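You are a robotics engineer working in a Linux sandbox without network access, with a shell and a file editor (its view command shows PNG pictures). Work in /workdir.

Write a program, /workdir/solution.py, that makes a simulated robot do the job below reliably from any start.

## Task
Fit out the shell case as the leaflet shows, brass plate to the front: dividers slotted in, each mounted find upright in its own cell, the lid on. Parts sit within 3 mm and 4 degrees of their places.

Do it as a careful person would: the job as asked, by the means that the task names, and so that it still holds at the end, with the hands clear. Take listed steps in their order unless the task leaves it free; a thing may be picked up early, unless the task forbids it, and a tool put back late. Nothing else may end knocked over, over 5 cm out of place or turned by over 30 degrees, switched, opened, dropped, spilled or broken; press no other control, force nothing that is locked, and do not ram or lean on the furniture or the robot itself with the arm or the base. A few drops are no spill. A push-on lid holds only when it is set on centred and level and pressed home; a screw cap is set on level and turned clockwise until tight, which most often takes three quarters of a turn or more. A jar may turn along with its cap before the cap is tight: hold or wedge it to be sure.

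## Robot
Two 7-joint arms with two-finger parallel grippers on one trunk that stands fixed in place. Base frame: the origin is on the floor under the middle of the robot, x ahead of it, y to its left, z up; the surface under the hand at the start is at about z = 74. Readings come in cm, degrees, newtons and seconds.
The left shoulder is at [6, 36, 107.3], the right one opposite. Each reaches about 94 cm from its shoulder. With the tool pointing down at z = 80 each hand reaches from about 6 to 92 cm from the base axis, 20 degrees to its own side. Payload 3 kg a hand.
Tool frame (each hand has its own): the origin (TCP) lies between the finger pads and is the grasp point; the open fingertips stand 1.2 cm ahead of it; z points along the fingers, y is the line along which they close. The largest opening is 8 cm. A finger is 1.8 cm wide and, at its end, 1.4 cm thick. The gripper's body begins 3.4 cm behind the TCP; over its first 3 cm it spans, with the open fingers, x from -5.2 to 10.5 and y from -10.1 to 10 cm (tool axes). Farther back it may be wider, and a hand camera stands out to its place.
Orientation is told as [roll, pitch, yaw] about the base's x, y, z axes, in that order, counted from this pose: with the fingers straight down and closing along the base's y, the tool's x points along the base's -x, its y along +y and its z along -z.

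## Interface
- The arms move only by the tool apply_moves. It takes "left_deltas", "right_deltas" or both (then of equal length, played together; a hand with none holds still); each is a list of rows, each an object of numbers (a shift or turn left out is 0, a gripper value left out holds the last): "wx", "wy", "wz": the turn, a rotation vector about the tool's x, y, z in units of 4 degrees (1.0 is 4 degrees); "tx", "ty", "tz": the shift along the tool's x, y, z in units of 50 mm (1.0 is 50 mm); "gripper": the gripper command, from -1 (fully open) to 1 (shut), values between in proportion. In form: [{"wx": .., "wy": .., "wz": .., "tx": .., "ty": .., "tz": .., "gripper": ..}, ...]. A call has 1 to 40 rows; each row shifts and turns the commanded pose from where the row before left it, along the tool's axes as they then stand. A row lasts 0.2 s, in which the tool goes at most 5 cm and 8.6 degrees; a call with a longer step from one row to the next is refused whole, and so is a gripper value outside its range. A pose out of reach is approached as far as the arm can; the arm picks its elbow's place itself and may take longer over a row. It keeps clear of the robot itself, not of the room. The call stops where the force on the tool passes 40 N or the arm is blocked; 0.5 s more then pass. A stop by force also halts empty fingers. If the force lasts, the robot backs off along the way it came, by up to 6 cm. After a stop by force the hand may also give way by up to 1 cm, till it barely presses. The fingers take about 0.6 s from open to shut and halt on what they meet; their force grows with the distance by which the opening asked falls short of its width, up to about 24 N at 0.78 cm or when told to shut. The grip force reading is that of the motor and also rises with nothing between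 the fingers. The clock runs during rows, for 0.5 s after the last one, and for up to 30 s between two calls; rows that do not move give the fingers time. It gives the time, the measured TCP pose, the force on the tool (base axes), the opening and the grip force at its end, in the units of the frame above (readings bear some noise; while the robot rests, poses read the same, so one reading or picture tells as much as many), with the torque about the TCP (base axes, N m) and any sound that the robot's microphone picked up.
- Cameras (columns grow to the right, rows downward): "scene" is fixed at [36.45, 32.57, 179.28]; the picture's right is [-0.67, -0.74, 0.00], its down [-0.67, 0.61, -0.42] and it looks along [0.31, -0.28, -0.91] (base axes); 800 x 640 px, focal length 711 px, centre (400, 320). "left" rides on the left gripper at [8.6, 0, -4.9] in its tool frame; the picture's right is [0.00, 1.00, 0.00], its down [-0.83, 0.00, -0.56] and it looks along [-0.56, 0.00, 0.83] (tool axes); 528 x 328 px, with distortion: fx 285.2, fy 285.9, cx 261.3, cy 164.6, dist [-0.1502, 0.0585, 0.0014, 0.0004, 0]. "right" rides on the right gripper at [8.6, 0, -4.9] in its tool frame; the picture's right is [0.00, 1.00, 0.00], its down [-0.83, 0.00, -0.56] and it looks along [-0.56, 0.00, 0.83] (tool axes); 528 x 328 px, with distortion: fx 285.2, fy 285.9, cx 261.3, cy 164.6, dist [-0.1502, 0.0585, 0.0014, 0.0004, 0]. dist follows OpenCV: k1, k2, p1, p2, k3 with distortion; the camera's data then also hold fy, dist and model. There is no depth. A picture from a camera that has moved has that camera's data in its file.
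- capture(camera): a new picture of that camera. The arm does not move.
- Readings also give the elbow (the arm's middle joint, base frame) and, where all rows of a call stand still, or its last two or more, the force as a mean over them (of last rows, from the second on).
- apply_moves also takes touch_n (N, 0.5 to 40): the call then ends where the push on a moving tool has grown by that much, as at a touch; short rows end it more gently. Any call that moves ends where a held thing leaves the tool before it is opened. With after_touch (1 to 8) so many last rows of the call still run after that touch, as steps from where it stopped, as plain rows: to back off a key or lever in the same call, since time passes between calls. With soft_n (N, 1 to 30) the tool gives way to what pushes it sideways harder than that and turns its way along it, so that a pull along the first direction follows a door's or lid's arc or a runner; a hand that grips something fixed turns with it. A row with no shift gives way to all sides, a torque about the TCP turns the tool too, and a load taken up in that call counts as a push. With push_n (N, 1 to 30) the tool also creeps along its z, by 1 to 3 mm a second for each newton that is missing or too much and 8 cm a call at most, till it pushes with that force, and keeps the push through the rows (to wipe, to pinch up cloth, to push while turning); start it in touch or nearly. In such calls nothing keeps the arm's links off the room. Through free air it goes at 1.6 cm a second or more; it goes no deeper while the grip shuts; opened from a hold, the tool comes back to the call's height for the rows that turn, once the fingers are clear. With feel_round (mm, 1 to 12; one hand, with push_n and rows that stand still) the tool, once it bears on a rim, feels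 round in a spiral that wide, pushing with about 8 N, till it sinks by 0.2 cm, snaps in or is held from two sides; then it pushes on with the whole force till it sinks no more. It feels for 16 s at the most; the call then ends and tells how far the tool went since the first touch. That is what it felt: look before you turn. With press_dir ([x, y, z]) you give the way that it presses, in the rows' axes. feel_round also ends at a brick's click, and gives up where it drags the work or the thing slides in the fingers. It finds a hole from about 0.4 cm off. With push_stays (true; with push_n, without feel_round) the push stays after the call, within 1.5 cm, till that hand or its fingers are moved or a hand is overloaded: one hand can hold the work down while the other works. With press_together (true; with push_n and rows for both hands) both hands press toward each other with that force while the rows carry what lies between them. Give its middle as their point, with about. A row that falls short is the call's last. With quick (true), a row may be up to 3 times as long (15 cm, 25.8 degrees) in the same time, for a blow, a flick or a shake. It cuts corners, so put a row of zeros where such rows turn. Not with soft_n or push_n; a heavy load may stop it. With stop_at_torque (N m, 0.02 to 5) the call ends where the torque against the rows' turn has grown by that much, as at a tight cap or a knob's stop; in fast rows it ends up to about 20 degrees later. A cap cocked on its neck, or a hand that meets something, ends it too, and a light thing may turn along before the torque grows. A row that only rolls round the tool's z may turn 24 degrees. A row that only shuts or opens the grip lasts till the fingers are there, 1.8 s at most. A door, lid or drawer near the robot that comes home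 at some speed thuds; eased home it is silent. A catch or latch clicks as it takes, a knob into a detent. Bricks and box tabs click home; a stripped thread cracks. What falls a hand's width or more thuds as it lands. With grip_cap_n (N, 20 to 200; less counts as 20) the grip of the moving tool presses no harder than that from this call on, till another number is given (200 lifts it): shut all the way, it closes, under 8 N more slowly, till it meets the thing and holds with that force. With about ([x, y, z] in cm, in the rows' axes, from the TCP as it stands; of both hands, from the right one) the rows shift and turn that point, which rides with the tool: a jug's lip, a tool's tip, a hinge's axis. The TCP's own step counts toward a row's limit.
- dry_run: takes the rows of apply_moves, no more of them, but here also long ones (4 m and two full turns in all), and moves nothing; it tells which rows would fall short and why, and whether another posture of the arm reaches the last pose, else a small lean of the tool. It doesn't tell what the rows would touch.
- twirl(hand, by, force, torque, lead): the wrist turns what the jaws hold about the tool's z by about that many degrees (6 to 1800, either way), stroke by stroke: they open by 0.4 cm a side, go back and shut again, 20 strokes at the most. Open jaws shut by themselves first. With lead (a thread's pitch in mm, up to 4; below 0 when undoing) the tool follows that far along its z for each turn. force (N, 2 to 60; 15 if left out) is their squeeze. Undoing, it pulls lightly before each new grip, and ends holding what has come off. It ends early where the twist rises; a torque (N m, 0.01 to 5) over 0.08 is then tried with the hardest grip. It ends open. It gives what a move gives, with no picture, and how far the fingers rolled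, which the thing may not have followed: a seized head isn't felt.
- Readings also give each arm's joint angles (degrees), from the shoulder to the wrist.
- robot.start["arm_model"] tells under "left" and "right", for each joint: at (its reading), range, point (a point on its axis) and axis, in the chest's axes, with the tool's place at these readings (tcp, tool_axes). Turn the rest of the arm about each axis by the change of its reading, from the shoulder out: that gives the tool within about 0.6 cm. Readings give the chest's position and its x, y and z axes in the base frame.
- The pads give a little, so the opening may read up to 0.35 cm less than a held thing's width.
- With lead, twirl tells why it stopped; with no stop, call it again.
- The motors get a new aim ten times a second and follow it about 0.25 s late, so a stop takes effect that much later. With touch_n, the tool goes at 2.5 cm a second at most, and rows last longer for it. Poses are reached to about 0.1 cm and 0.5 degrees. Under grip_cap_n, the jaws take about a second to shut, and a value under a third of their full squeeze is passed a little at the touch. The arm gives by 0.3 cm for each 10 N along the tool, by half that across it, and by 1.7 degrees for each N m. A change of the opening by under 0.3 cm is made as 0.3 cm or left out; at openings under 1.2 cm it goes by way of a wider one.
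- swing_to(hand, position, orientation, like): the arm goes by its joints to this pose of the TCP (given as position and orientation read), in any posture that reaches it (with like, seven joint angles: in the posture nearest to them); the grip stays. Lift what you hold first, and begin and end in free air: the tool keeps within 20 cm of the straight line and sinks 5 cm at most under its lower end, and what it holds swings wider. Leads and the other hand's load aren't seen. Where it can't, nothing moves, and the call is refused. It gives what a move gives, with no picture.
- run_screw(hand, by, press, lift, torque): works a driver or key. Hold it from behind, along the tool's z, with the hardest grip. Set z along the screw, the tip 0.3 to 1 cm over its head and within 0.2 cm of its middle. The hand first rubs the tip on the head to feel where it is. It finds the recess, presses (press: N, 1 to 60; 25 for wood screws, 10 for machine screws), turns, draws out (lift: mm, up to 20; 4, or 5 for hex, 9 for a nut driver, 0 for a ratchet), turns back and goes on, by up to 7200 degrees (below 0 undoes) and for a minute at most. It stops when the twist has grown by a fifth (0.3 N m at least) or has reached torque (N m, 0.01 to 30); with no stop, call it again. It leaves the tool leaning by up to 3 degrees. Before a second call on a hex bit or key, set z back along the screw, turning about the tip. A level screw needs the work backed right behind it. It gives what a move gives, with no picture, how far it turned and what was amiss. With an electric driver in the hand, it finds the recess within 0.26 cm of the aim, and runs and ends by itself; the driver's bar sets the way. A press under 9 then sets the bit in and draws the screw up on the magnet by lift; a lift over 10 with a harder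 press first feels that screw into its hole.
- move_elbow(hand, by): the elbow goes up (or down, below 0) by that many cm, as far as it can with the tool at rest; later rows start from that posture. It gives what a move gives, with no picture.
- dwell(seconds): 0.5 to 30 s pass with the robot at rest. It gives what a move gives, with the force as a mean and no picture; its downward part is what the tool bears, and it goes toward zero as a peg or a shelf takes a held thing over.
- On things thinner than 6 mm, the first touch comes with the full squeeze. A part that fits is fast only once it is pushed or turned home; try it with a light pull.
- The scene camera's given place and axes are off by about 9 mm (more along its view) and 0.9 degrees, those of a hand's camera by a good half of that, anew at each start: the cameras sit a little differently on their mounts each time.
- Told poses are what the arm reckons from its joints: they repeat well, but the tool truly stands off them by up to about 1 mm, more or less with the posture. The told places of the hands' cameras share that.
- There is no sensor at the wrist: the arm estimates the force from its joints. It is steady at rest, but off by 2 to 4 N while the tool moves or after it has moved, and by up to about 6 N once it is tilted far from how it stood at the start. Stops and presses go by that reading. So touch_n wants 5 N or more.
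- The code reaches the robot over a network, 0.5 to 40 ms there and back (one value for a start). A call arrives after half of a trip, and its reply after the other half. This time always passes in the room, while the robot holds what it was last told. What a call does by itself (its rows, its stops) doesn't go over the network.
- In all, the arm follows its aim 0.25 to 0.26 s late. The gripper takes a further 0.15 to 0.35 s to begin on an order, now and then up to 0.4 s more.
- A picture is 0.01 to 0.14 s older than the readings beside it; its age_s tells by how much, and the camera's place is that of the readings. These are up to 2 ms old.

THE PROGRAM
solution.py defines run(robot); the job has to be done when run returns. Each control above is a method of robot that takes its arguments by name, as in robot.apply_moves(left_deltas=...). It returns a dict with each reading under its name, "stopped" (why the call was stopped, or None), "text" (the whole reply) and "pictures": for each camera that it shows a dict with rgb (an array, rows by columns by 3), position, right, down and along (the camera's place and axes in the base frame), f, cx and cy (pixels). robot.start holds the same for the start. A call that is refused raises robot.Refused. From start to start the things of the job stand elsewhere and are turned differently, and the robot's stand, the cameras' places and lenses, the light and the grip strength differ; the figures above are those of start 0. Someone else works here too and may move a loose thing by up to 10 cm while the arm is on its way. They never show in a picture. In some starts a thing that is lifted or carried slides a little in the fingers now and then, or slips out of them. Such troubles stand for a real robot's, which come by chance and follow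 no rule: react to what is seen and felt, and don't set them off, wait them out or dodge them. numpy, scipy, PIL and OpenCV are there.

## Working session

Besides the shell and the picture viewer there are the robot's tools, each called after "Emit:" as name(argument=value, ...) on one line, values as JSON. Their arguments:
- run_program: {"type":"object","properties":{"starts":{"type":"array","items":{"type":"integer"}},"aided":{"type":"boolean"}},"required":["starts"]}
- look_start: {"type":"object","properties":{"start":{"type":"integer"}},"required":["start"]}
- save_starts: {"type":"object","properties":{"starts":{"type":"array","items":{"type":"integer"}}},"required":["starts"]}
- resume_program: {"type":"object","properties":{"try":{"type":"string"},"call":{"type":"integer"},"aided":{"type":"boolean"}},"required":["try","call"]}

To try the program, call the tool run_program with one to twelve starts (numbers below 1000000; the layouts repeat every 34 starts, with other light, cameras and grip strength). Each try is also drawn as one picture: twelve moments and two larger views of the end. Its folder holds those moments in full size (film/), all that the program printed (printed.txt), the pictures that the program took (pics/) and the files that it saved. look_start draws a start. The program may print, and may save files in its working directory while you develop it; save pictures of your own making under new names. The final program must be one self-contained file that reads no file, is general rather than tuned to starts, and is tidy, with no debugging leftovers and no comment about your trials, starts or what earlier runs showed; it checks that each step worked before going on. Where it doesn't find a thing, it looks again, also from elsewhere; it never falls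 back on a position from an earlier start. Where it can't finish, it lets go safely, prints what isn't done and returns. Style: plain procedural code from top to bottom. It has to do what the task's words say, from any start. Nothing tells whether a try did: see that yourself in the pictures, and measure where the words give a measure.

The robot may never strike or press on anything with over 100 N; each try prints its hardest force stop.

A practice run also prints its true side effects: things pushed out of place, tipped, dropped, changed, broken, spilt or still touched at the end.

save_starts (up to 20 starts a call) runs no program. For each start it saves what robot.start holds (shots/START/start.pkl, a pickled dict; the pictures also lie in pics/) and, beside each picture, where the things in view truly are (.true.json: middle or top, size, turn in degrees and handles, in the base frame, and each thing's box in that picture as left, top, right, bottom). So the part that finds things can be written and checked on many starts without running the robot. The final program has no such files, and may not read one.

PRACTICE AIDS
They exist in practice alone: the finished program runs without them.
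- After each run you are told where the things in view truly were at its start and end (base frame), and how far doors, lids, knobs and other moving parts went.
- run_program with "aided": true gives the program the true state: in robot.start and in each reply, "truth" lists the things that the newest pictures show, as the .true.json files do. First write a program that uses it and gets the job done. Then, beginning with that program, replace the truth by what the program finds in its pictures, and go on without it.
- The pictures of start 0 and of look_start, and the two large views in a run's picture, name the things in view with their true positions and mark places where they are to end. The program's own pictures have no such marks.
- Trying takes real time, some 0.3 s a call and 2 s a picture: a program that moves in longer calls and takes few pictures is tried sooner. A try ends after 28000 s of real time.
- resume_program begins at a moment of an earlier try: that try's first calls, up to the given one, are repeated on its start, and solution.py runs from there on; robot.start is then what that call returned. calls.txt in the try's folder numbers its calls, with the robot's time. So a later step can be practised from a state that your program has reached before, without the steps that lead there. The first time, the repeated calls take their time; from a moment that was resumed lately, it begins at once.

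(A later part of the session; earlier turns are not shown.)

```bash
cd /workdir; cat src/d_vision.py src/e_parts.py
```

```text
# ---------------------------------------------------------------- cameras

def tints(colours):
    """Shares of red, green and blue."""
    return (colours + 4) / (colours.sum(-1, keepdims=True) + 12)


def warmth(colours):
    return tints(colours) @ np.float32([1, 0, -1])


def view_of(picture, camera, tool=None, gap=MAX_GAP):
    axes = np.array([picture["right"], picture["down"], picture["along"]], float).T
    told = pose_of(picture["position"], Rotation.from_matrix(axes).as_matrix())
    return {"camera": camera, "told": told, "pose": nudged(told, world["mount"][camera]),
            "image": picture["rgb"].astype(np.float32) * world["gains"][camera],
            "focal": np.array([picture["f"], picture.get("fy", picture["f"])], float),
            "centre": np.array([picture["cx"], picture["cy"]], float),
            "dist": np.array(picture.get("dist", np.zeros(5)), float), "tool": tool, "gap": gap}


def look(camera):
    picture = world["robot"].capture(camera=camera)["pictures"][camera]
    if camera == "scene":
        return view_of(picture, camera)
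    return view_of(picture, camera, tool_now(camera), reading(camera, "finger_gap"))


def project(view, points, camera_pose=None):
    """Pixels of points; those behind or far beside the camera land outside the picture."""
    local = carried(inverse(view["pose"] if camera_pose is None else camera_pose), points)
    depth = np.maximum(local[..., 2], 0.01)
    x, y = np.clip(local[..., 0] / depth, -1.5, 1.5), np.clip(local[..., 1] / depth, -1.5, 1.5)
    k1, k2, p1, p2, k3 = view["dist"]
    r2 = x * x + y * y
    radial = 1 + r2 * (k1 + r2 * (k2 + r2 * k3))
    bent = np.stack([x * radial + 2 * p1 * x * y + p2 * (r2 + 2 * x * x),
                     y * radial + p1 * (r2 + 2 * y * y) + 2 * p2 * x * y], -1)
    return bent * view["focal"] + view["centre"]


def sample(image, pixels):
    """The image's values at an array of pixels, rows by columns by 2."""
    return cv2.remap(image, pixels.astype(np.float32), None, cv2.INTER_LINEAR, borderMode=cv2.BORDER_REPLICATE)


def open_pixels(view):
    """Mask of the pixels that the hand's own fingers do not cover."""
    if "open" not in view:
        mask = np.ones(view["image"].shape[:2], np.uint8)
        if view["tool"] is not None:
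            for side in (-1, 1):
                for low, high in (((-0.1, 1.55, 1.35), (-0.1, 1.55, -0.7)), ((-0.1, 1.55, -0.6), (0.6, 2.8, -3.0))):
                    corners = [(x, side * (view["gap"] / 2 + y), z)
                               for x in (-1.1, 1.1) for inner, outer, z in (low, high) for y in (inner, outer)]
                    pixels = project(view, carried(view["tool"], corners))
                    cv2.fillConvexPoly(mask, cv2.convexHull(pixels.astype(np.int32)), 0)
        mask[:3], mask[-3:], mask[:, :3], mask[:, -3:] = 0, 0, 0, 0
        view["open"] = cv2.erode(mask, np.ones((5, 5), np.uint8)).astype(np.float32)
    return view["open"]


def in_sight(view, pixels):
    return sample(open_pixels(view), pixels.reshape(-1, 1, 2) if pixels.ndim == 2 else pixels).reshape(pixels.shape[:-1]) > 0.9


def plane_points(pose, half, grain):
    """A grid on the pose's xy plane: rows follow its y, columns its x."""
    xs, ys = (np.arange(-round(h / grain), round(h / grain) + 1) * grain for h in half)
    x, y = np.meshgrid(xs, ys)
    return carried(pose, np.stack([x, y, 0 * x], -1))


def top_view(view, points):
    """The colours at a grid of points, and which of them are in sight."""
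    pixels = project(view, points)
    return sample(view["image"], pixels), in_sight(view, pixels)


def looking_at(target, distance, yaw=0.0, lean=0.0):
    """The tool pose whose camera has the target in the middle of its picture."""
    pose = tool_pose(target, yaw, lean)
    return pose @ pose_of(-CAMERA_PLACE - distance * CAMERA_AXIS)


# ---------------------------------------------------------------- fitting outlines

def edge(points, along, outward, colour):
    """Outline samples: point, direction, outward direction, and the colour that rises outward."""
    points = np.atleast_2d(points)
    return np.hstack([points] + [np.broadcast_to(v, (len(points), np.shape(v)[-1])) for v in (along, outward, colour)])


def straight_edge(middle, along, half, outward, colour, spacing=0.4):
    steps = np.linspace(-half, half, max(2, int(2 * half / spacing) + 1))
    return edge(np.asarray(middle, float) + np.outer(steps, along), along, outward, colour)


def hidden(points, eye, boxes):
    """Which points lie behind one of the boxes, each a pose of its middle and half sizes."""
    behind = np.zeros(len(points), bool)
    for pose, half in boxes:
        start, end = carried(inverse(pose), eye), carried(inverse(pose), points)
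        with np.errstate(divide="ignore", invalid="ignore"):
            low, high = ((side * (np.array(half) - 0.03) - start) / (end - start) for side in (-1, 1))
        enter, leave = np.minimum(low, high).max(1), np.maximum(low, high).min(1)
        behind |= (enter < leave) & (enter < 1) & (leave > 0)
    return behind


def find_edges(view, pose, outline, width):
    """Seeks each outline sample in the picture, across its edge and within width pixels."""
    edges = outline(carried(inverse(pose), view["pose"][:3, 3]))
    edges = edges[~hidden(carried(pose, edges[:, :3]), view["pose"][:3, 3], view.get("screens", []))]
    points = edges[:, :3]
    pixels, ahead, outside = (project(view, carried(pose, points + 0.02 * v)) for v in (0, edges[:, 3:6], edges[:, 6:9]))
    along = unit(ahead - pixels)
    normals = along[:, ::-1] * (-1, 1)
    normals *= np.where(((outside - pixels) * normals).sum(1) < 0, -1, 1)[:, None]
    keep = in_sight(view, pixels)
    edges, pixels, along, normals = edges[keep], pixels[keep], along[keep], normals[keep]
    if not keep.any():
        return {"points": points[:0], "pixels": pixels, "normals": normals, "found": keep[:0]}
    steps = np.arange(-width - 2, width + 2.01, 0.25)
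    line = pixels[:, None] + steps[:, None] * normals[:, None]
    colours = sum(sample(view["image"], line + k * along[:, None]) for k in (-1.5, -0.5, 0.5, 1.5)) / 4
    values = (np.dstack([colours, 400 * warmth(colours)]) * edges[:, None, 9:]).sum(2)
    rise = 4 * ndimage.gaussian_filter1d(values, 3, axis=1, order=1) * in_sight(view, line)
    peak = (rise[:, 8:-8] >= rise[:, 7:-9]) & (rise[:, 8:-8] > rise[:, 9:-7])
    best = (rise[:, 8:-8] * peak * (1 - 0.5 * (steps[8:-8] / width) ** 2)).argmax(1) + 8
    rows = np.arange(len(best))
    before, top, after = (rise[rows, best + k] for k in (-1, 0, 1))
    offset = steps[best] + 0.125 * np.clip((before - after) / np.minimum(before - 2 * top + after, -1e-6), -2, 2)
    return {"points": edges[:, :3], "pixels": pixels + offset[:, None] * normals, "normals": normals,
            "found": (top > 2.5) & peak[rows, best - 8]}


def fit_outline(views, pose, outline, spread, widths=(12, 6, 3, 2), mount_spread=None, slack=0.0):
    """Moves a part's pose till its outline lies on the pictures' edges.

    spread tells how far each of the six freedoms may be off. With mount_spread the camera's
    place on its hand is fitted too. Gives the pose, the share of the outline in sight that was
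    matched, and how uncertain each freedom remains.
    """
    camera = views[0]["camera"]
    spread = np.r_[spread, np.zeros(6) if mount_spread is None else mount_spread]
    free = np.flatnonzero(spread)
    values = np.zeros(12)

    def misses(values):
        moved = nudged(pose, values[:6])
        return np.concatenate([
            ((project(view, carried(moved, seen["points"]), nudged(view["told"], mount + values[6:]))
              - seen["pixels"]) * seen["normals"]).sum(1) for view, seen in zip(views, sought)])

    mount = world["mount"][camera]
    for width in widths:
        for view in views:
            view["pose"] = nudged(view["told"], mount + values[6:])
        sought = [find_edges(view, nudged(pose, values[:6]), outline, width) for view in views]
        found = np.concatenate([seen["found"] for seen in sought])
        if found.sum() < 8:
            return pose, 0.0, spread[:6]
        miss = misses(values)
        slopes = np.stack([(misses(values + 0.01 * np.eye(12)[k]) - miss) / 0.01 for k in free], 1)
        change = np.zeros(len(free))
        for scale in np.geomspace(width, max(0.5, width / 6), 8):
            weight = found / (1 + ((miss + slopes @ change) / scale) ** 2) ** 2
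            normal = slopes.T @ (weight[:, None] * slopes) + np.diag(spread[free] ** -2)
            change = -np.linalg.solve(normal, slopes.T @ (weight * miss) + values[free] / spread[free] ** 2)
        values[free] += change
    world["mount"][camera] = mount + values[6:]
    doubt = np.zeros(12)
    doubt[free] = np.sqrt(np.diag(np.linalg.inv(normal)))
    return nudged(pose, values[:6]), np.mean(found & (np.abs(misses(values)) < max(1.2, slack))), doubt[:6]


# ---------------------------------------------------------------- the parts' outlines

# Weights of red, green, blue and warmth that rise across an edge.
LESS_TEAL = (1.0, 0.0, -1.0, 0.0)
WARMER = (0.0, 0.0, 0.0, 1.0)
GREENER = (-0.5, 1.0, -0.5, 0.0)
LESS_BLUE = (0.0, 0.0, -1.0, 0.0)
BRIGHTER = (0.4, 0.4, 0.2, 0.0)
DARKER = (-0.3, -0.5, -0.3, 0.0)
ON_TABLE = (0, 0, 3, 2, 2, 0)


def walls():
    """For each wall of an upright box: its axis, its outward direction and its direction."""
    return [(k, side * np.eye(3)[k], np.eye(3)[1 - k]) for k in (0, 1) for side in (-1, 1)]


def box_outline(eye, half, bottom, top, colour, spacing=0.4):
    """The silhouette of an upright box as seen from the eye."""
    edges = []
    for k, outward, along in walls():
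        facing = eye @ outward > half[k]
        edges.append(straight_edge(outward * half[k] + UP * (bottom if facing else top), along,
                                   max(half[1 - k] - 0.4, 0.4 * half[1 - k]), outward, colour, spacing))
        for side in (-1, 1):
            if facing and side * eye @ along < half[1 - k]:
                corner = outward * half[k] + side * along * half[1 - k] + UP * (top + bottom) / 2
                edges.append(straight_edge(corner, UP, 0.35 * (top - bottom), side * along, colour, 0.3))
    return np.vstack(edges)


def opening_outline(eye, half, bottom, top, middles, length):
    """Stretches of the border of what the eye sees through a teal frame."""
    edges = []
    for k, outward, along in walls():
        base = outward * half[k] + UP * (top if eye @ outward > half[k] else bottom)
        edges += [straight_edge(base + along * middle, along, length[1 - k] / 2, -outward, LESS_TEAL)
                  for middle in np.multiply(middles, CELL_PITCH[1 - k])]
    return np.vstack(edges)


def sighted_at(points, eye, height):
    """Where the lines from the eye to the points pass a height."""
    return points + (eye - points) * ((height - points[:, 2]) / (eye[2] - points[:, 2]))[:, None]


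def through_rim(edges, eye, half, height):
    """Those edges that the eye sees through a frame's opening."""
    at_rim = sighted_at(edges[:, :3], eye, height)
    return edges[(edges[:, 2] >= height) | (np.abs(at_rim[:, :2]) < np.array(half) - 0.15).all(1)]


def case_outline(eye):
    inner = opening_outline(eye, CASE_INSIDE, CASE_FLOOR + 0.02, CASE_HEIGHT, (-1, 0, 1), np.array(CELL_PITCH) - 1.4)
    return np.vstack([box_outline(eye, CASE_HALF, 0, CASE_HEIGHT, LESS_TEAL), through_rim(inner, eye, CASE_INSIDE, CASE_HEIGHT)])


def empty_case_outline(eye):
    """The case with the labels on its floor."""
    labels = [straight_edge(np.array([row * CELL_PITCH[0] + LABEL_AHEAD, column * CELL_PITCH[1], CASE_FLOOR])
                            + outward * LABEL_HALF[k], along, LABEL_HALF[1 - k] - 0.25, outward, LESS_BLUE, 0.7)
              for k, outward, along in walls() for row in (-1, 0, 1) for column in (-1, 0, 1)]
    return np.vstack([case_outline(eye), through_rim(np.vstack(labels), eye, CASE_INSIDE, CASE_HEIGHT)])


def lid_outline(eye):
    inside = np.array(CASE_HALF) - LID_FRAME
    inner = opening_outline(eye, inside, 0, LID_TOP, (0,), 2 * inside - 1)
    return np.vstack([box_outline(eye, CASE_HALF, LID_LIP, LID_TOP, LESS_TEAL), through_rim(inner, eye, inside, LID_TOP)])


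def board_outline(eye):
    return box_outline(eye, BOARD_HALF, 0, BOARD_THICK, WARMER, 0.8)


def divider_outline(kind):
    return lambda eye: box_outline(eye, (DIVIDER_THICK / 2, DIVIDER_LENGTH[kind] / 2), 0, DIVIDER_HEIGHT, WARMER, 0.3)


def mount_outline(eye):
    """The silhouette of a find's dark mount."""
    angles = np.radians(np.arange(0, 360, 7.5))
    outward = np.stack([np.cos(angles), np.sin(angles), 0 * angles], 1)
    facing = outward @ eye - MOUNT_RADIUS
    rim = (MOUNT_RADIUS - 0.02) * outward + np.where(facing > 0, 0, MOUNT_HEIGHT)[:, None] * UP
    return edge(rim, np.cross(UP, outward), outward, BRIGHTER)


def round_outline(name):
    """What shows of a find however it is turned: its mount, or the scallop that hides the mount."""
    if "scallop" not in name:
        return mount_outline
    outward = unit(mount_outline(UP)[:, :3] * (1, 1, 0))
    return lambda eye: edge(1.8 * outward + RIM_HEIGHT * UP, np.cross(UP, outward), outward, GREENER)


def shell_corners(name):
    """The corners of a shell's rim, anticlockwise."""
    kind = name.split()[-1]
    corners = np.array(SHELL_RIM[kind if kind in HINGE else name])
    if kind in HINGE:
        corners = np.vstack([corners[:-1], corners[:0:-1] * (1, -1)])
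    if name in FIVEFOLD:
        corners = np.vstack([corners @ turned(UP * 72 * k)[:2, :2].T for k in range(5)])
    return np.c_[corners, np.full(len(corners), RIM_HEIGHT)]


def find_outline(name):
    """A find as seen from above: the shell's rim, and the mount where it shows beyond that."""
    if name == "white sand dollar":
        return mount_outline
    corners = shell_corners(name)
    colour = GREENER if "scallop" in name else DARKER
    rim = [straight_edge((a + b) / 2, unit(b - a), 0.35 * np.linalg.norm(b - a), np.cross(unit(b - a), UP), colour, 0.1)
           for a, b in zip(corners, np.roll(corners, -1, 0))]

    def outline(eye):
        mount = mount_outline(eye)
        level = sighted_at(mount[:, :3], eye, RIM_HEIGHT)
        inside = [cv2.pointPolygonTest(corners[:, :2].astype(np.float32), (x, y), True) for x, y, _ in level.tolist()]
        return np.vstack(rim + [mount[np.array(inside) < -0.12]])
    return outline


def ring_colours(view, pose, height, radii):
    """The colours on rings round a find's middle at every half degree, and their places as x + iy."""
    places = np.outer(radii, np.exp(1j * np.radians(np.arange(0, 360, 0.5))))
    points = np.stack([places.real, places.imag, np.full(places.shape, height)], -1)
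    return top_view(view, carried(pose, points))[0], places


def shell_turn(view, name, pose):
    """By about how much a find is turned against the given pose, from a view from above."""
    kind = name.split()[-1]
    if kind in HINGE:
        radii = np.arange(0.5, 1.35, 0.025)
        colours, places = ring_colours(view, pose, 1.7, radii)
        shade = ndimage.gaussian_filter(np.log(colours.sum(-1) + 1), (1, 3), mode=("nearest", "wrap"))
        slope = np.gradient(shade, radii, axis=0) + 1j * np.gradient(shade, np.radians(0.5), axis=1) / radii[:, None]
        seen = -slope ** 2 / (np.abs(slope) ** 2 + np.median(np.abs(slope)) ** 2)
        ribs = (places - HINGE[kind]) / places
        expected = (ribs / np.abs(ribs)) ** 2 * (np.abs(places - HINGE[kind]) > 0.7)
    elif name == "white sand dollar":
        colours, places = ring_colours(view, pose, 1.8, np.arange(0.4, 1.0, 0.025))
        seen = ndimage.grey_closing(colours.sum(-1), (1, 31), mode="wrap") - colours.sum(-1)
        expected = np.cos(5 * (np.angle(places) - np.radians(PETAL_ANGLE)))
    else:
        colours, places = ring_colours(view, pose, RIM_HEIGHT, np.arange(0.3, 1.8, 0.025))
        low, high = np.percentile(colours.max(-1), (12, 88))
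        seen = np.clip(4 * (colours.max(-1) - low) / (high - low) - 0.8, 0, 1)
        corners = shell_corners(name) @ (1, 1j, 0)
        expected = np.abs(places) < np.interp(np.angle(places), np.angle(corners), np.abs(corners), period=2 * np.pi)
    match = np.fft.ifft(np.fft.fft(seen) * np.fft.fft(expected).conj()).real.sum(0)
    return wrapped(0.5 * match.argmax(), 72 if name in FIVEFOLD else 360)


def fit_find(view, name, pose, tilt=0.0):
    """A find's pose from a view from above, and the share of its outline that was matched."""
    outline = find_outline(name)
    pose = fit_outline([view], pose, round_outline(name), (0, 0, 0, 1, 1, 0), (12, 8, 6))[0]
    for widths in ((5, 3), (3, 2, 1.5)):
        pose = nudged(pose, (0, 0, shell_turn(view, name, pose), 0, 0, 0))
        pose, share, _ = fit_outline([view], pose, outline, (tilt, tilt, 4 * (outline is not mount_outline), 1, 1, 0.05), widths)
    return pose, share
```

```bash
cd /workdir; cat src/f_survey.py src/g_looks.py
```

```text
# ---------------------------------------------------------------- searching the table

WORK_MIDDLE, WORK_HALF = (70.0, 0.0), (30.0, 66.0)


def table_map(view, height, grain):
    """The work area at this height as seen from above: points, colours, and what is in sight."""
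    points = plane_points(flat_pose((*WORK_MIDDLE, height)), WORK_HALF, grain)
    return (points, *top_view(view, points))


def is_teal(colours):
    red, green, blue = np.moveaxis(tints(colours), -1, 0)
    return (blue - red > 0.05) & (green - red > 0.05) & (np.abs(blue - green) < 0.09)


def pattern_scores(values, grain, half, patterns, yaws):
    """For each point of a map, how well it matches all patterns of (x, y) at best, and at which yaw."""
    local = plane_points(np.eye(4), (half, half), grain)
    best, best_yaw = np.full(values.shape, -np.inf), np.zeros(values.shape)
    for yaw in yaws:
        x, y, _ = np.moveaxis(local @ turned(UP * yaw), -1, 0)
        score = np.min([cv2.filter2D(values.astype(np.float32), -1, pattern.astype(np.float32),
                                     borderType=cv2.BORDER_CONSTANT) for pattern in patterns(x, y)], 0)
        best_yaw[score > best], best = yaw, np.maximum(score, best)
    return best, best_yaw


def evenly(mask):
    return mask / mask.sum()


def peaks(scores, points, least, spacing, count):
    """Indices of the highest scores that lie apart from each other."""
    scores, found = scores.copy(), []
    while len(found) < count and scores.max() > least:
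        found.append(np.unravel_index(scores.argmax(), scores.shape))
        scores[np.linalg.norm(points - points[found[-1]], axis=-1) < spacing] = -np.inf
    return found


def frame_pattern(x, y):
    beyond = np.maximum(np.abs(x) - CASE_HALF[0], np.abs(y) - CASE_HALF[1])
    return [evenly((beyond < 0.2) & (beyond > -1.8)) - evenly((beyond < -4) | ((beyond > 1.5) & (beyond < 2.5)))]


def spot_frames(view):
    """Rough poses of the teal frames in a view, under "case" and "lid"; the lid has a knob."""
    points, colours, seen = table_map(view, TABLE + 2.3, 0.4)
    scores, yaws = pattern_scores(is_teal(colours) & seen, 0.4, 19, frame_pattern, range(-90, 90, 3))
    frames = {}
    for index in peaks(scores, points, 0.45, 15, 2):
        pose = flat_pose((*points[index][:2], TABLE), yaws[index])
        tint = tints(top_view(view, plane_points(at_height(pose, TABLE + 4), (2.4, 2.4), 0.15))[0])
        brass = (tint[..., 2] < 0.75 * np.median(tint[..., 2])) & (tint[..., 1] > 0.65 * tint[..., 0])
        frames.setdefault("lid" if brass.mean() > 0.02 else "case", pose)
    return frames


def spot_finds(view):
    """Rough poses of the finds that a view shows, by name."""
    points, colours, seen = table_map(view, TABLE + 2.2, 0.2)
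    plain = seen & ~is_teal(colours)
    if plain.sum() < 100:
        return {}
    value = colours.max(-1)
    level = np.percentile(value[plain], 60)
    dark = np.clip((0.57 - value / level) / 0.15, 0, 1) * plain
    radius = np.linalg.norm(plane_points(np.eye(4), (3.2, 3.2), 0.2), axis=-1)

    def mean(values, inner, outer):
        return cv2.filter2D(values.astype(np.float32), -1, evenly((radius >= inner) & (radius < outer)))

    shell = mean(colours * (1.02 - dark)[..., None], 0, 1) / mean(1.02 - dark, 0, 1)[..., None]
    looks = np.dstack([tints(shell), shell.max(-1) / level, mean(dark, 1.1, 2.1), mean(dark, 2.6, 3.1)])
    misses = [(looks - FIND_LOOKS[name]) / LOOKS_SPREAD / (1.7 if "glass" in name else 1) for name in FINDS]
    likeness = np.dstack([-np.minimum(miss ** 2, LOOKS_MOST).sum(-1) for miss in misses])
    likeness[mean(seen, 0, 1.7) < 0.95] = -99
    likeness[likeness < likeness.max(-1, keepdims=True) - 3] = -99
    found = {}
    for name, scores in zip(FINDS, np.moveaxis(likeness, -1, 0)):
        for index in peaks(scores, points, -13, 3, 3):
            pose = flat_pose((*points[index][:2], TABLE + BOARD_THICK))
            width = pixels_for(view, pose, 1.2)
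            pose, share, _ = fit_outline([view], pose, round_outline(name), (0, 0, 0, 1, 1, 0),
                                         (width, width / 2, width / 4 + 2), slack=width / (3 if "scallop" in name else 6))
            score = scores[np.linalg.norm((points - pose[:3, 3])[..., :2], axis=-1) < 0.35].max(initial=-99)
            view.setdefault("dbg", []).append((name, pose, share, score, 0)); view["looks"] = looks, points
            if share + score / 50 > 0.55:
                found[name] = pose
                break
    return found


def pixels_for(view, pose, length):
    return length * view["focal"][0] / np.linalg.norm(pose[:3, 3] - view["pose"][:3, 3])


def divider_patterns(kind):
    def patterns(x, y):
        beyond = np.abs(y) - DIVIDER_LENGTH[kind] / 2
        line, ends = (np.abs(x) < 0.35) & (beyond < 0), (np.abs(x) < 0.35) & (np.abs(beyond - 1.2) < 0.9)
        return [evenly(line) - 0.7 * evenly((beyond < 0) & (np.abs(x - side) < 0.3)) - 0.3 * evenly(ends)
                for side in (-2.4, 2.4)]
    return patterns


def spot_dividers(view, kind):
    """Poses of the dividers of a kind that stand upright in their holders, the nearest first."""
    points, colours, seen = table_map(view, TABLE + 2.4, 0.25)
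    grey = np.where(seen, np.clip((0.125 - warmth(colours)) / 0.04, 0, 1) * (warmth(colours) > 0) - 0.5, 0)
    matches = {each: pattern_scores(grey, 0.25, 14, divider_patterns(each), np.arange(-90, 90, 2.0))
               for each in DIVIDER_LENGTH}
    scores, yaws = matches[kind]
    best = np.max([match[0] for match in matches.values()], 0)
    tried, found = [], []
    for index in peaks(best, points, 0.75, 3.5, 14):
        pose = flat_pose((*points[index][:2], TABLE + BOARD_THICK), yaws[index])
        if any(abs((inverse(other) @ pose)[0, 3]) < 2.5 and apart(other, pose)[0] < 15 for other in tried):
            continue
        tried.append(pose)
        width = pixels_for(view, pose, 1.2)
        pose, share, _ = fit_outline([view], pose, divider_outline(kind), (0, 0, 2, 1, 1, 0), (width, width / 2, 3, 2))
        if scores[index] == best[index] and share > 0.6 and beyond_edge(world["case"], CASE_HALF, pose[:3, 3]) > 0:
            found.append(pose)
    return sorted(found, key=lambda pose: pose[0, 3])


# ---------------------------------------------------------------- looking for things

def look_from_afar(hand, point, distance, yaw=0.0, lean=12.0):
    """A view of a point, from as far over it as the arm reaches."""
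    pose = looking_at(point, distance, yaw, lean)
    back = unit((SHOULDER[hand] - pose[:3, 3]) * (1, 1, 0))
    for _ in range(60):
        if spare_reach(hand, pose) > 1.5:
            break
        pose = shifted(pose, 0.7 * back)
    travel(hand, pose)
    return look(hand)


def look_from_above(hand, point):
    """A close view straight down on a point."""
    poses = [tool_pose((*point[:2], TABLE + 15), yaw, 22) @ pose_of(-CAMERA_PLACE) for yaw in range(-180, 180, 15)]
    yaw = tool_angles(hand, world["aim"][hand])[1]
    travel(hand, min(poses, key=lambda pose: abs(tool_angles(hand, pose)[1] - yaw)
                     + 1000 * max(0, 2 - spare_reach(hand, pose))))
    return look(hand)


def seek(what, hand, point, spot, distance=34.0):
    """Looks at a point, then round it, then all over the table, till spot(view) finds something."""
    near = [(hand, point + offset) for offset in ((0, 0, 0), (-6, 7, 0), (4, -7, 0))]
    far = sorted((np.array([x, y, TABLE]) for x in (60, 80) for y in (-48, -24, -1, 24, 48)),
                 key=lambda place: np.linalg.norm(place - point))
    for camera, place in near + [(nearer_hand(place), place) for place in far]:
        found = spot(look_from_afar(camera, place, distance))
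        if found is not None:
            return found
    raise Trouble(f"{what} is nowhere to be seen")


def case_in(view):
    """The case's pose, if the view shows it well."""
    view["screens"] = seated_dividers()
    pose, share, doubt = fit_outline([view], world["case"], case_outline, ON_TABLE, (20, 12, 6, 3, 2))
    if share < 0.7:
        for rough in spot_frames(view).values():
            rough = flat_pose(rough[:3, 3], wrapped(yaw_of(rough), 180))
            pose, share, doubt = max((pose, share, doubt),
                                     fit_outline([view], rough, case_outline, ON_TABLE, (20, 12, 6, 3, 2)),
                                     key=lambda fit: fit[1])
    return pose if share > 0.5 and doubt.max() < 0.1 else None


def see_case(hand):
    world["case"] = seek("the case", hand, world["case"][:3, 3] + (-1, 0, 2), case_in, 28)


def check_case(view):
    """Brings the case's pose up to date from a close view; tells whether it is about where it was."""
    view["screens"] = view.get("screens", []) + seated_dividers()
    pose, share, _ = fit_outline([view], world["case"], case_outline, (0, 0, 0.2, 0.1, 0.1, 0), (10, 5, 3, 2))
    print("   check_case", view["n"], ps(inverse(world["case"]) @ pose), round(share, 2), _)
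    if share < 0.5 or apart(pose, world["case"])[0] > 0.4:
        return False
    world["case"] = pose
    return True


def slot_pose(slot):
    _, place, yaw = slot
    return world["case"] @ flat_pose((*place, CASE_FLOOR), yaw)


def divider_box(kind, pose):
    return (nudged(pose, (0, 0, 0, 0, 0, DIVIDER_HEIGHT / 2)),
            (DIVIDER_THICK / 2, DIVIDER_LENGTH[kind] / 2, DIVIDER_HEIGHT / 2))


def seated_dividers():
    return [divider_box(slot[0], slot_pose(slot)) for slot in world["slotted"]]


def calibrate(hand):
    """Finds how the hand's camera truly sits and how it tints colours, from views of the empty case."""
    turn = -SIDE[hand] * 90
    for _ in range(3):
        rough = seek("the case", hand, world["case"][:3, 3], lambda view: spot_frames(view).get("case"))
        views = [look_from_afar(hand, rough[:3, 3] + (x, y, 2), distance, yaw, lean) for x, y, distance, yaw, lean in
                 ((-3, 0, 25, 0, 12), (1, 0, 21, 0, -18), (-5, 0, 16, turn / 3, 0),
                  (0, -turn / 30, 25, turn, 10), (0, 0, 21, turn * 1.4, -15))]
        spread = (0.6, 0.6, 0.6, 0.5, 0.5, 0.5)
        case = fit_outline(views[:1], rough, case_outline, ON_TABLE, (30, 20, 12, 6))[0]
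        case = fit_outline(views, case, case_outline, ON_TABLE, (14, 8, 4), spread)[0]
        world["case"], share, _ = fit_outline(views, case, empty_case_outline, ON_TABLE, (2, 1.5), spread)
        print("calibrate", hand, round(share, 2), world["mount"][hand], ps(world["case"]))
        if share > 0.75:
            colours, seen = top_view(views[0], plane_points(shifted(world["case"], UP * CASE_FLOOR), (6, 7), 0.3))
            gains = FELT / np.median(colours[seen], 0)
            world["gains"][hand] = np.float32(gains / gains.mean())
            return
        world["mount"][hand] = np.zeros(6)
    raise Trouble("the case cannot be made out")


def beside_case(hand):
    """The middle of the stretch of table on the hand's side of the case."""
    return world["case"][:3, 3] + (0, SIDE[hand] * (CASE_HALF[1] + BOARD_HALF[1] + 4), 0)


def note_finds(view):
    """Notes the loose finds that a view shows, and gives them."""
    seen = {name: pose for name, pose in spot_finds(view).items() if name not in world["placed"]}
    world["finds"].update(seen)
    return seen


def survey(hand):
    """Notes the board on the hand's side of the case, and the loose finds that show round it."""
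    def board_in(view):
        note_finds(view)
        guesses = [world["boards"][hand]] if hand in world["boards"] else []
        for kind in DIVIDER_LENGTH:
            pair = [pose for pose in spot_dividers(view, kind) if SIDE[hand] * (pose - world["case"])[1, 3] > 0]
            if len(pair) == 2:
                guesses = [at_height(nudged(pair[0], (0, 0, 0, -HOLDERS_AHEAD[0], 0, 0)), TABLE)]
        for guess in guesses:
            pose, share, _ = fit_outline([view], guess, board_outline, (0, 0, 0.3, 0.3, 0.3, 0), (8, 4, 2))
            print("   board", view["n"], ps(guess), ps(pose), round(share, 2))
            if share > 0.3:
                return pose
        return None

    middle = world["boards"][hand][:3, 3] if hand in world["boards"] else beside_case(hand)
    world["boards"][hand] = seek(f"the {hand} board", hand, middle + (-4, 0, 0), board_in, 40)


# ---------------------------------------------------------------- sliding things

def shove(hand, face, distance):
    """Slides a thing along the face's x axis with open fingers, their tips at the face's middle."""
    way = np.sign(distance)
    for lean in np.arange(0, -17, -1.0):
        start = face @ tool_pose((-1.7 * way, 0, 0), 0, lean) @ pose_of((0, 0, -FINGERTIP))
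        end = shifted(start, (distance + 0.8 * way) * face[:3, 0])
        if min(spare_reach(hand, pose) for pose in (start, end)) > 0.7:
            break
    set_gap(hand, 7)
    if travel(hand, at_height(start, CLEAR - 2)) and move(hand, start, step=0.5, touch_n=TOUCH):
        move(hand, end, step=0.4, touch_n=25)
        st(hand, "shoved")
        move(hand, shifted(world["aim"][hand], -0.8 * way * face[:3, 0]), step=0.4)
    rise(hand, CLEAR)


def draw_case_near():
    """Pulls the case by its front wall to where the hands reach into all its cells."""
    hand = nearer_hand(world["case"][:3, 3])
    for _ in range(3):
        see_case(hand)
        before = world["case"][0, 3]
        distance = min(before - CASE_WORKS_AT, MOST_PULL - world["drawn"]["case"])
        if distance < 1:
            return
        shove(hand, nudged(world["case"], (0, 0, 0, -CASE_INSIDE[0], 0, CASE_HEIGHT - 1.5)), -distance)
        see_case(hand)
        world["drawn"]["case"] += before - world["case"][0, 3]
        print("case drawn", ps(world["case"]), world["drawn"])
        if before - world["case"][0, 3] > distance - 1:
            return
```

```bash
cd /workdir; cat src/i_finds.py src/dbg.py e7.py mkstate.py dv.py
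```

```text
# ---------------------------------------------------------------- the finds

def cell_pose(name):
    row, column = divmod(FINDS.index(name), 3)
    return nudged(world["case"], (0, 0, 0, (1 - row) * CELL_PITCH[0], (1 - column) * CELL_PITCH[1], CASE_FLOOR))


def nearest_board(point):
    return min(world["boards"].values(), key=lambda board: beyond_edge(board, BOARD_HALF, point))


def off_board(pose):
    return beyond_edge(nearest_board(pose[:3, 3]), BOARD_HALF, pose[:3, 3])


def resting(pose):
    """How a find lies at this place: on a board, on the table, or leaning on a board's edge."""
    point, board = pose[:3, 3], nearest_board(pose[:3, 3])
    over = off_board(pose)
    if beyond_edge(world["case"], CASE_INSIDE, point) < 0:
        return flat_pose((*point[:2], TABLE + CASE_FLOOR), yaw_of(pose))
    if over < 0 or over > MOUNT_RADIUS:
        return flat_pose((*point[:2], TABLE + BOARD_THICK * (over < 0)), yaw_of(pose))
    downhill = unit(np.array([beyond_edge(board, BOARD_HALF, point + 0.01 * axis) - over for axis in np.eye(3)]))
    slope = np.arctan(BOARD_THICK / (over + 0.95 * MOUNT_RADIUS))
    return pose_of((*point[:2], TABLE + MOUNT_RADIUS * np.sin(slope)),
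                   turned(np.degrees(slope) * np.cross(UP, downhill)) @ turned(UP * yaw_of(pose)))


def measure_find(view, name, pose):
    """A find's pose from a view from above, if it is there."""
    for _ in range(2):
        pose, share = fit_find(view, name, resting(pose))
    print("   measure", name, view["n"], ps(pose), round(share, 2), "off %.1f" % off_board(pose)); pt(name)
    return resting(pose) if share > 0.55 else None


def locate_find(name):
    """Looks at a loose find from above, seeking it first if need be; notes its neighbours too."""
    for _ in range(4):
        if name not in world["finds"]:
            world["finds"][name] = seek(f"the {name}", "right", beside_case("right"),
                                        lambda view: note_finds(view).get(name))
        rough = world["finds"].pop(name)
        view = look_from_above(nearer_hand(rough[:3, 3]), rough[:3, 3])
        if name in note_finds(view) and apart(world["finds"][name], rough)[0] < 1.5:
            pose = measure_find(view, name, world["finds"].pop(name))
            if pose is not None:
                world["finds"][name] = pose
                return pose
    raise Trouble(f"the {name} cannot be made out")


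def hand_points(gap):
    """Points on the outside of the fingers, the gripper's body and its camera, in tool axes."""
    finger = [(x, side * (gap / 2 + y), z) for side in (-1, 1) for x in (-0.9, 0, 0.9)
              for y, z in ((0, 1.2), (0.7, 1.2), (1.4, 1.2), (1.4, -0.6), (1.95, -1.5), (2.5, -2.4))]
    body = [(x, y, -3.4) for x in (-2, 2) for y in range(-10, 11, 2)]
    return np.array(finger + body + [(x, y, -4.6) for x in (-5.2, 7.2, 9, 11) for y in (-2.2, 0, 2.2)])


def room_round(tool, name):
    """How far the open hand at this pose stays from the table's things, but for the named find."""
    points = carried(tool, hand_points(FIND_GAP))
    bodies = [(np.linalg.norm((points - pose[:3, 3])[:, :2], axis=1) - 2.05, TABLE + 3.4)
              for other, pose in world["finds"].items() if other != name]
    bodies += [(beyond_edge(world["case"], CASE_HALF, points), TABLE + CASE_HEIGHT)]
    bodies += [(beyond_edge(nudged(board, (0, 0, 0, ahead, 0, 0)), HOLDER_HALF, points), TABLE + 3.4)
               for board in world["boards"].values() for ahead in HOLDERS_AHEAD]
    over_boards = min(np.maximum(beyond_edge(board, BOARD_HALF, points), points[:, 2] - TABLE - BOARD_THICK).min()
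                      for board in world["boards"].values())
    if over_boards < 0.1 or points[:, 2].min() < TABLE + 0.1:
        return -1.0
    return min(np.maximum(level, points[:, 2] - top).min() for level, top in bodies)


def find_hold(yaw):
    return tool_pose(UP * FIND_GRIP, yaw)


def ways_into_cell(name, pose):
    """Hands and grips that take a find from a pose straight to its cell, each with its merit."""
    turns = range(0, 360, 72) if name in FIVEFOLD else (0,)
    ways = []
    for hand, turn, yaw in product(SIDE, turns, CELL_YAWS):
        start = nudged(pose, (0, 0, turn, 0, 0, 0))
        pick, place = start @ find_hold(yaw), cell_pose(name) @ find_hold(yaw)
        if min(spare_reach(hand, pick), spare_reach(hand, place)) > 0.7:
            swing = abs(tool_angles(hand, pick)[1] - tool_angles(hand, place)[1])
            ways.append((min(room_round(pick, name), 0.8) - swing / 1000, hand, start, find_hold(yaw)))
    return sorted(ways, key=lambda way: -way[0])


def way_to_free_spot(name, pose):
    """A hand, a grip and a clear spot on a board from which a find can go on to its cell."""
    grips = [(min(room_round(pose @ find_hold(yaw), name), 0.8), hand, find_hold(yaw))
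             for hand in SIDE for yaw in range(0, 360, 10) if spare_reach(hand, pose @ find_hold(yaw)) > 0.7]
    if not grips:
        raise Trouble(f"the {name} is out of reach")
    _, hand, hold = max(grips, key=lambda grip: grip[0] + 0.02 * (grip[1] == nearer_hand(pose[:3, 3])))
    placers = [each for each in SIDE if any(spare_reach(each, cell_pose(name) @ find_hold(yaw)) > 0.7 for yaw in CELL_YAWS)]
    others = np.array([other[:3, 3] for each, other in world["finds"].items() if each != name] + [(0, 0, 0)])
    board = nearest_board(pose[:3, 3])
    spots = []
    for point in plane_points(nudged(board, (0, 0, 0, -5, 0, BOARD_THICK)), (9.5, 10.5), 0.5).reshape(-1, 3):
        free = min(np.linalg.norm((others - point)[:, :2], axis=1).min(), beyond_edge(world["case"], CASE_HALF, point) + 1.3)
        onward = any(spare_reach(each, tool_pose(point + UP * FIND_GRIP, bearing(each, point))) > 1.5 for each in placers)
        spots.append((min(free, 6.6) + 1.2 * onward - 0.01 * np.linalg.norm(point - pose[:3, 3]), point))
    for _, point in sorted(spots, key=lambda spot: -spot[0])[:200]:
        goals = [flat_pose(point, yaw_of(pose) + turn) for turn in sorted(range(-180, 180, 15), key=abs)]
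        for goal in goals:
            if spare_reach(hand, goal @ hold) > 0.7 and room_round(goal @ hold, name) > 0.35:
                return hand, hold, goal
    raise Trouble(f"there is no room to set the {name} down")


def take_find(hand, name, pose, hold):
    """Grips a find and lifts it; gives the tool's pose on it, or None if it was not where it had been."""
    set_gap(hand, FIND_GAP)
    hover = pose @ pose_of(UP * 3.0) @ hold
    travel(hand, hover)
    view = look(hand)
    seen, share, _ = fit_outline([view], pose, mount_outline, (0, 0, 0, 0.3, 0.3, 0), (14, 8, 4, 3))
    print("   hover", view["n"], ps(inverse(pose) @ seen), round(share, 2)); pt(name)
    if share < 0.35 or apart(seen, pose)[0] > 0.5:
        return None
    if not move(hand, seen @ pose_of(UP * 2.5) @ hold, seen @ hold, step=0.5, touch_n=TOUCH):
        st(hand, "touched")
        rise(hand, CLEAR)
        return None
    settle(hand, seen @ hold)
    gap = set_gap(hand, 0)
    st(hand, "gripped"); world["tag"] = "gripped " + name; print("   view", look(hand)["n"]); pt(name)
    if not 3.4 < gap < 4.3:
        set_gap(hand, FIND_GAP)
        rise(hand, CLEAR)
        return None
    grip = inverse(tool_now(hand)) @ seen
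    grip[1, 3] = 0
    return inverse(grip) if rise(hand, FIND_CARRY) else None


def set_find_down(hand, hold, spots):
    """Sets the held find on the first of the spots where nothing lies under it."""
    for spot in spots:
        rise(hand, FIND_CARRY)
        travel(hand, at_height(spot @ hold, FIND_CARRY), FIND_CARRY, step=3)
        move(hand, shifted(spot @ hold, -0.2 * UP), step=0.3, touch_n=TOUCH)
        st(hand, "set down")
        if (tool_now(hand) - spot @ hold)[2, 3] < 0.7:
            break
    set_gap(hand, FIND_GAP)
    rise(hand, CLEAR)
    return spot


def lower_into_cell(hand, name, hold):
    """Lets the held find down as far as the fingers fit into its cell, and lets it go."""
    if not travel(hand, at_height(cell_pose(name) @ hold, FIND_CARRY), FIND_CARRY, step=3):
        return False
    world["tag"] = "over cell " + name
    view = look(hand); pt(name)
    if not check_case(view):
        return False
    tips = TIPS_IN_MIDDLE if name == FINDS[4] else TIPS_AT_WALL
    goal = at_height(cell_pose(name) @ hold, TABLE + CASE_FLOOR + tips + FINGERTIP)
    move(hand, at_height(goal, TABLE + CASE_HEIGHT + FINGERTIP + 0.2), step=0.5, touch_n=TOUCH)
    settle(hand, at_height(goal, TABLE + CASE_HEIGHT + FINGERTIP + 0.2))
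    ok = creep(hand, goal, step=0.4)
    settle(hand, goal, tries=2)
    st(hand, "in cell %s" % ok); print("      goal", ps(goal @ pose_of((0, 0, 0), TOOL_DOWN)))
    set_gap(hand, max(reading(hand, "finger_gap") + 0.3, 4.0))
    st(hand, "opened")
    rise(hand, FIND_CARRY, step=0.4)
    return True


def relay_find(name, pose):
    hand, hold, goal = way_to_free_spot(name, pose)
    print("relay", name, hand, ps(goal))
    hold = take_find(hand, name, pose, hold)
    if hold is not None:
        world["finds"][name] = set_find_down(hand, hold, [goal, pose])


def tidy_finds():
    """Sets the finds that hang over a board's edge, or lie off it, flat on the board."""
    for name in FINDS:
        for _ in range(3):
            if name in world["finds"] and off_board(world["finds"][name]) < -1.2:
                break
            pose = locate_find(name)
            if off_board(pose) < -0.7:
                break
            relay_find(name, pose)


def place_find(name):
    for _ in range(6):
        pose = locate_find(name)
        ways = ways_into_cell(name, pose) if tilt_of(pose) < 1 and abs(off_board(pose)) > 0.5 else []
        if not ways or ways[0][0] < 0.1:
            relay_find(name, pose)
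            continue
        merit, hand, start, hold = ways[0]
        print("place", name, hand, "merit %.2f" % merit, "yaw %.0f" % yaw_of(hold @ pose_of((0, 0, 0), TOOL_DOWN)))
        hold = take_find(hand, name, start, hold)
        if hold is not None and lower_into_cell(hand, name, hold):
            set_gap(hand, MAX_GAP)
            world["tag"] = "verify " + name
            view = look_from_above(hand, cell_pose(name)[:3, 3])
            check_case(view)
            pose, share = fit_find(view, name, cell_pose(name))
            print("RESULT", name, ps(inverse(cell_pose(name)) @ pose), round(share, 2)); pt(name); pt("shell case")
            world["placed"].append(name)
            del world["finds"][name]
            return
    raise Trouble(f"the {name} is not in its cell")


# ---- development shim
import pickle as _pk, base64 as _b64, zlib as _zl
_n = [0]; _calls = [0]
class _Counter:
    def __init__(self, robot): self._r = robot
    def __getattr__(self, k):
        f = getattr(self._r, k)
        if not callable(f) or isinstance(f, type): return f
        def g(*a, **kw):
            _calls[0] += 1
            return f(*a, **kw)
        return g
def _keep(): return {k: x for k, x in world.items() if k not in ("robot", "reply")}
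def look(camera):
    r = world["robot"].capture(camera=camera)
    picture = r["pictures"][camera]
    v = view_of(picture, camera) if camera == "scene" else view_of(picture, camera, tool_now(camera), reading(camera, "finger_gap"))
    _n[0] += 1
    v["n"] = _n[0]
    world["truth"] = r.get("truth")
    _pk.dump(dict(picture=picture, camera=camera, tool=v["tool"], gap=v["gap"], world=_keep(), time=world["reply"]["time"], call=_calls[0]), open("v%03d.pkl" % _n[0], "wb"))
    return v
def mark(tag):
    print("MARK", tag, "call", _calls[0], "t=%.0f" % world["reply"]["time"])
    _pk.dump(dict(world=_keep(), call=_calls[0]), open("m_%s.pkl" % tag.replace(" ", "_"), "wb"))
np.set_printoptions(precision=2, suppress=True, linewidth=160)
def ps(T):
    t, y = tilt_and_yaw(T)
    return "[%.2f %.2f %.2f | y %.2f t %.2f %.2f]" % (*T[:3, 3], y, t[0], t[1])
def st(h, tag=""):
    print("  ", tag, h, "t=%.0f" % world["reply"]["time"], ps(tool_now(h) @ pose_of((0, 0, 0), TOOL_DOWN)), "F", reading(h, "wrist_force"), "gap", reading(h, "finger_gap"), reading(h, "grasp_force"), (world["reply"]["stopped"] or "")[:60], [v for k, v in world["reply"].items() if "sound" in k or "heard" in k] or "")
def truths(name, src=None):
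    return [t for t in (src or world.get("truth") or []) if name in t["name"]]
def pt(name):
    for t in truths(name): print("      T", t["name"], t["centre"], wrapped(t["yaw"] + 90), t["tilt"])
def begin(robot, state=None):
    world.update(robot=_Counter(robot), reply=robot.start, mount={c: np.zeros(6) for c in ("left", "right", "scene")}, gains={c: np.ones(3, np.float32) for c in ("left", "right", "scene")},
                 boards={}, finds={}, placed=[], slotted=[], drawn={"case": 0, "left": 0, "right": 0}, tag="")
    world["aim"] = {h: tool_now(h) for h in SIDE}
    if state:
        d = _pk.loads(_zl.decompress(_b64.b64decode(state))); world.update(d["world"]); _calls[0] = d["call"]
def run(robot):
    begin(robot)
    for h in SIDE: park(h)
    world["case"] = spot_frames(look("scene"))["case"]
    for h in SIDE:
        calibrate(h); survey(h); print("board", h, ps(world["boards"][h]), list(world["finds"]))
    mark("surveyed")
    tidy_finds()
    mark("tidied")
    draw_case_near()
    mark("drawn")
    for name in FINDS:
        place_find(name)
    for h in SIDE: park(h)
import sys,pickle,base64,zlib,glob
r=glob.glob('/workdir/runs/%s*'%sys.argv[1])[0]; t=sys.argv[2]
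d=pickle.load(open('%s/%s.pkl'%(r,t if t[0]=='v' and t[1].isdigit() else 'm_'+t),'rb'))
d={'world':{k:v for k,v in d['world'].items() if k!='truth'},'call':d['call']}
open('/workdir/state.py','w').write('STATE = %r\n'%base64.b64encode(zlib.compress(pickle.dumps(d))).decode())
print(r.split('/')[-1],'call',d['call'])
import pickle,glob,sys,cv2,numpy as np
def ps(T):
    t, y = tilt_and_yaw(T)
    return "[%.2f %.2f %.2f | y %.2f t %.2f %.2f]" % (*T[:3, 3], y, t[0], t[1])
def lib():
    g={"ps":ps}
    for f in sorted(glob.glob('/workdir/src/[a-z]_*.py')): exec(compile(open(f).read(),f,'exec'),g)
    return g
globals().update({k:v for k,v in lib().items() if not k.startswith('__')})
np.set_printoptions(precision=2, suppress=True, linewidth=160)
def rundir(r): return glob.glob('/workdir/runs/%03d_*'%r)[0] if isinstance(r,int) else r
def getv(r,n):
    d=pickle.load(open('%s/v%03d.pkl'%(rundir(r),n),'rb'))
    world.clear(); world.update(d['world'])
    v=view_of(d['picture'],d['camera'],d['tool'],d['gap']); v['time']=d['time']; return v
def bgr(v): return np.clip(v['image'],0,255).astype(np.uint8)[:,:,::-1].copy()
def ps(T):
    t, y = tilt_and_yaw(T)
    return "[%.2f %.2f %.2f | y %.2f t %.2f %.2f]" % (*T[:3, 3], y, t[0], t[1])
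def overlay(v,items,scale=2):
    im=cv2.resize(bgr(v),None,fx=scale,fy=scale,interpolation=cv2.INTER_CUBIC)
    for pose,outline in items:
        s=find_edges(v,pose,outline,2)
        if not len(s['found']): continue
        u=project(v,carried(pose,s['points'])); m=np.abs(((u-s['pixels'])*s['normals']).sum(1))
        for p,ok in zip(u,s['found']&(m<1.2)):
            cv2.circle(im,tuple(np.round(((p+.5)*scale-.5)*8).astype(int).tolist()),10,(0,255,0) if ok else (0,0,255),-1,cv2.LINE_AA,3)
    return im
def tile(ims,cols,out='/workdir/v/a.png',labels=None):
    h=max(i.shape[0] for i in ims); w=max(i.shape[1] for i in ims)
    ims=[cv2.copyMakeBorder(i,0,h-i.shape[0],0,w-i.shape[1],0) for i in ims]
    for i,l in zip(ims,labels or []): cv2.putText(i,str(l),(4,16),0,0.55,(0,255,255),2)
    while len(ims)%cols: ims.append(np.zeros_like(ims[0]))
    cv2.imwrite(out,np.vstack([np.hstack(ims[i:i+cols]) for i in range(0,len(ims),cols)]))
if __name__=='__main__':
    r=sys.argv[1]; r=int(r) if r.isdigit() else r; sc=float(sys.argv[2]); ns=[int(a) for a in sys.argv[4:]]
    tile([cv2.resize(bgr(getv(r,n)),None,fx=sc,fy=sc,interpolation=cv2.INTER_CUBIC if sc>1 else cv2.INTER_AREA) for n in ns],int(sys.argv[3]),labels=ns)
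```

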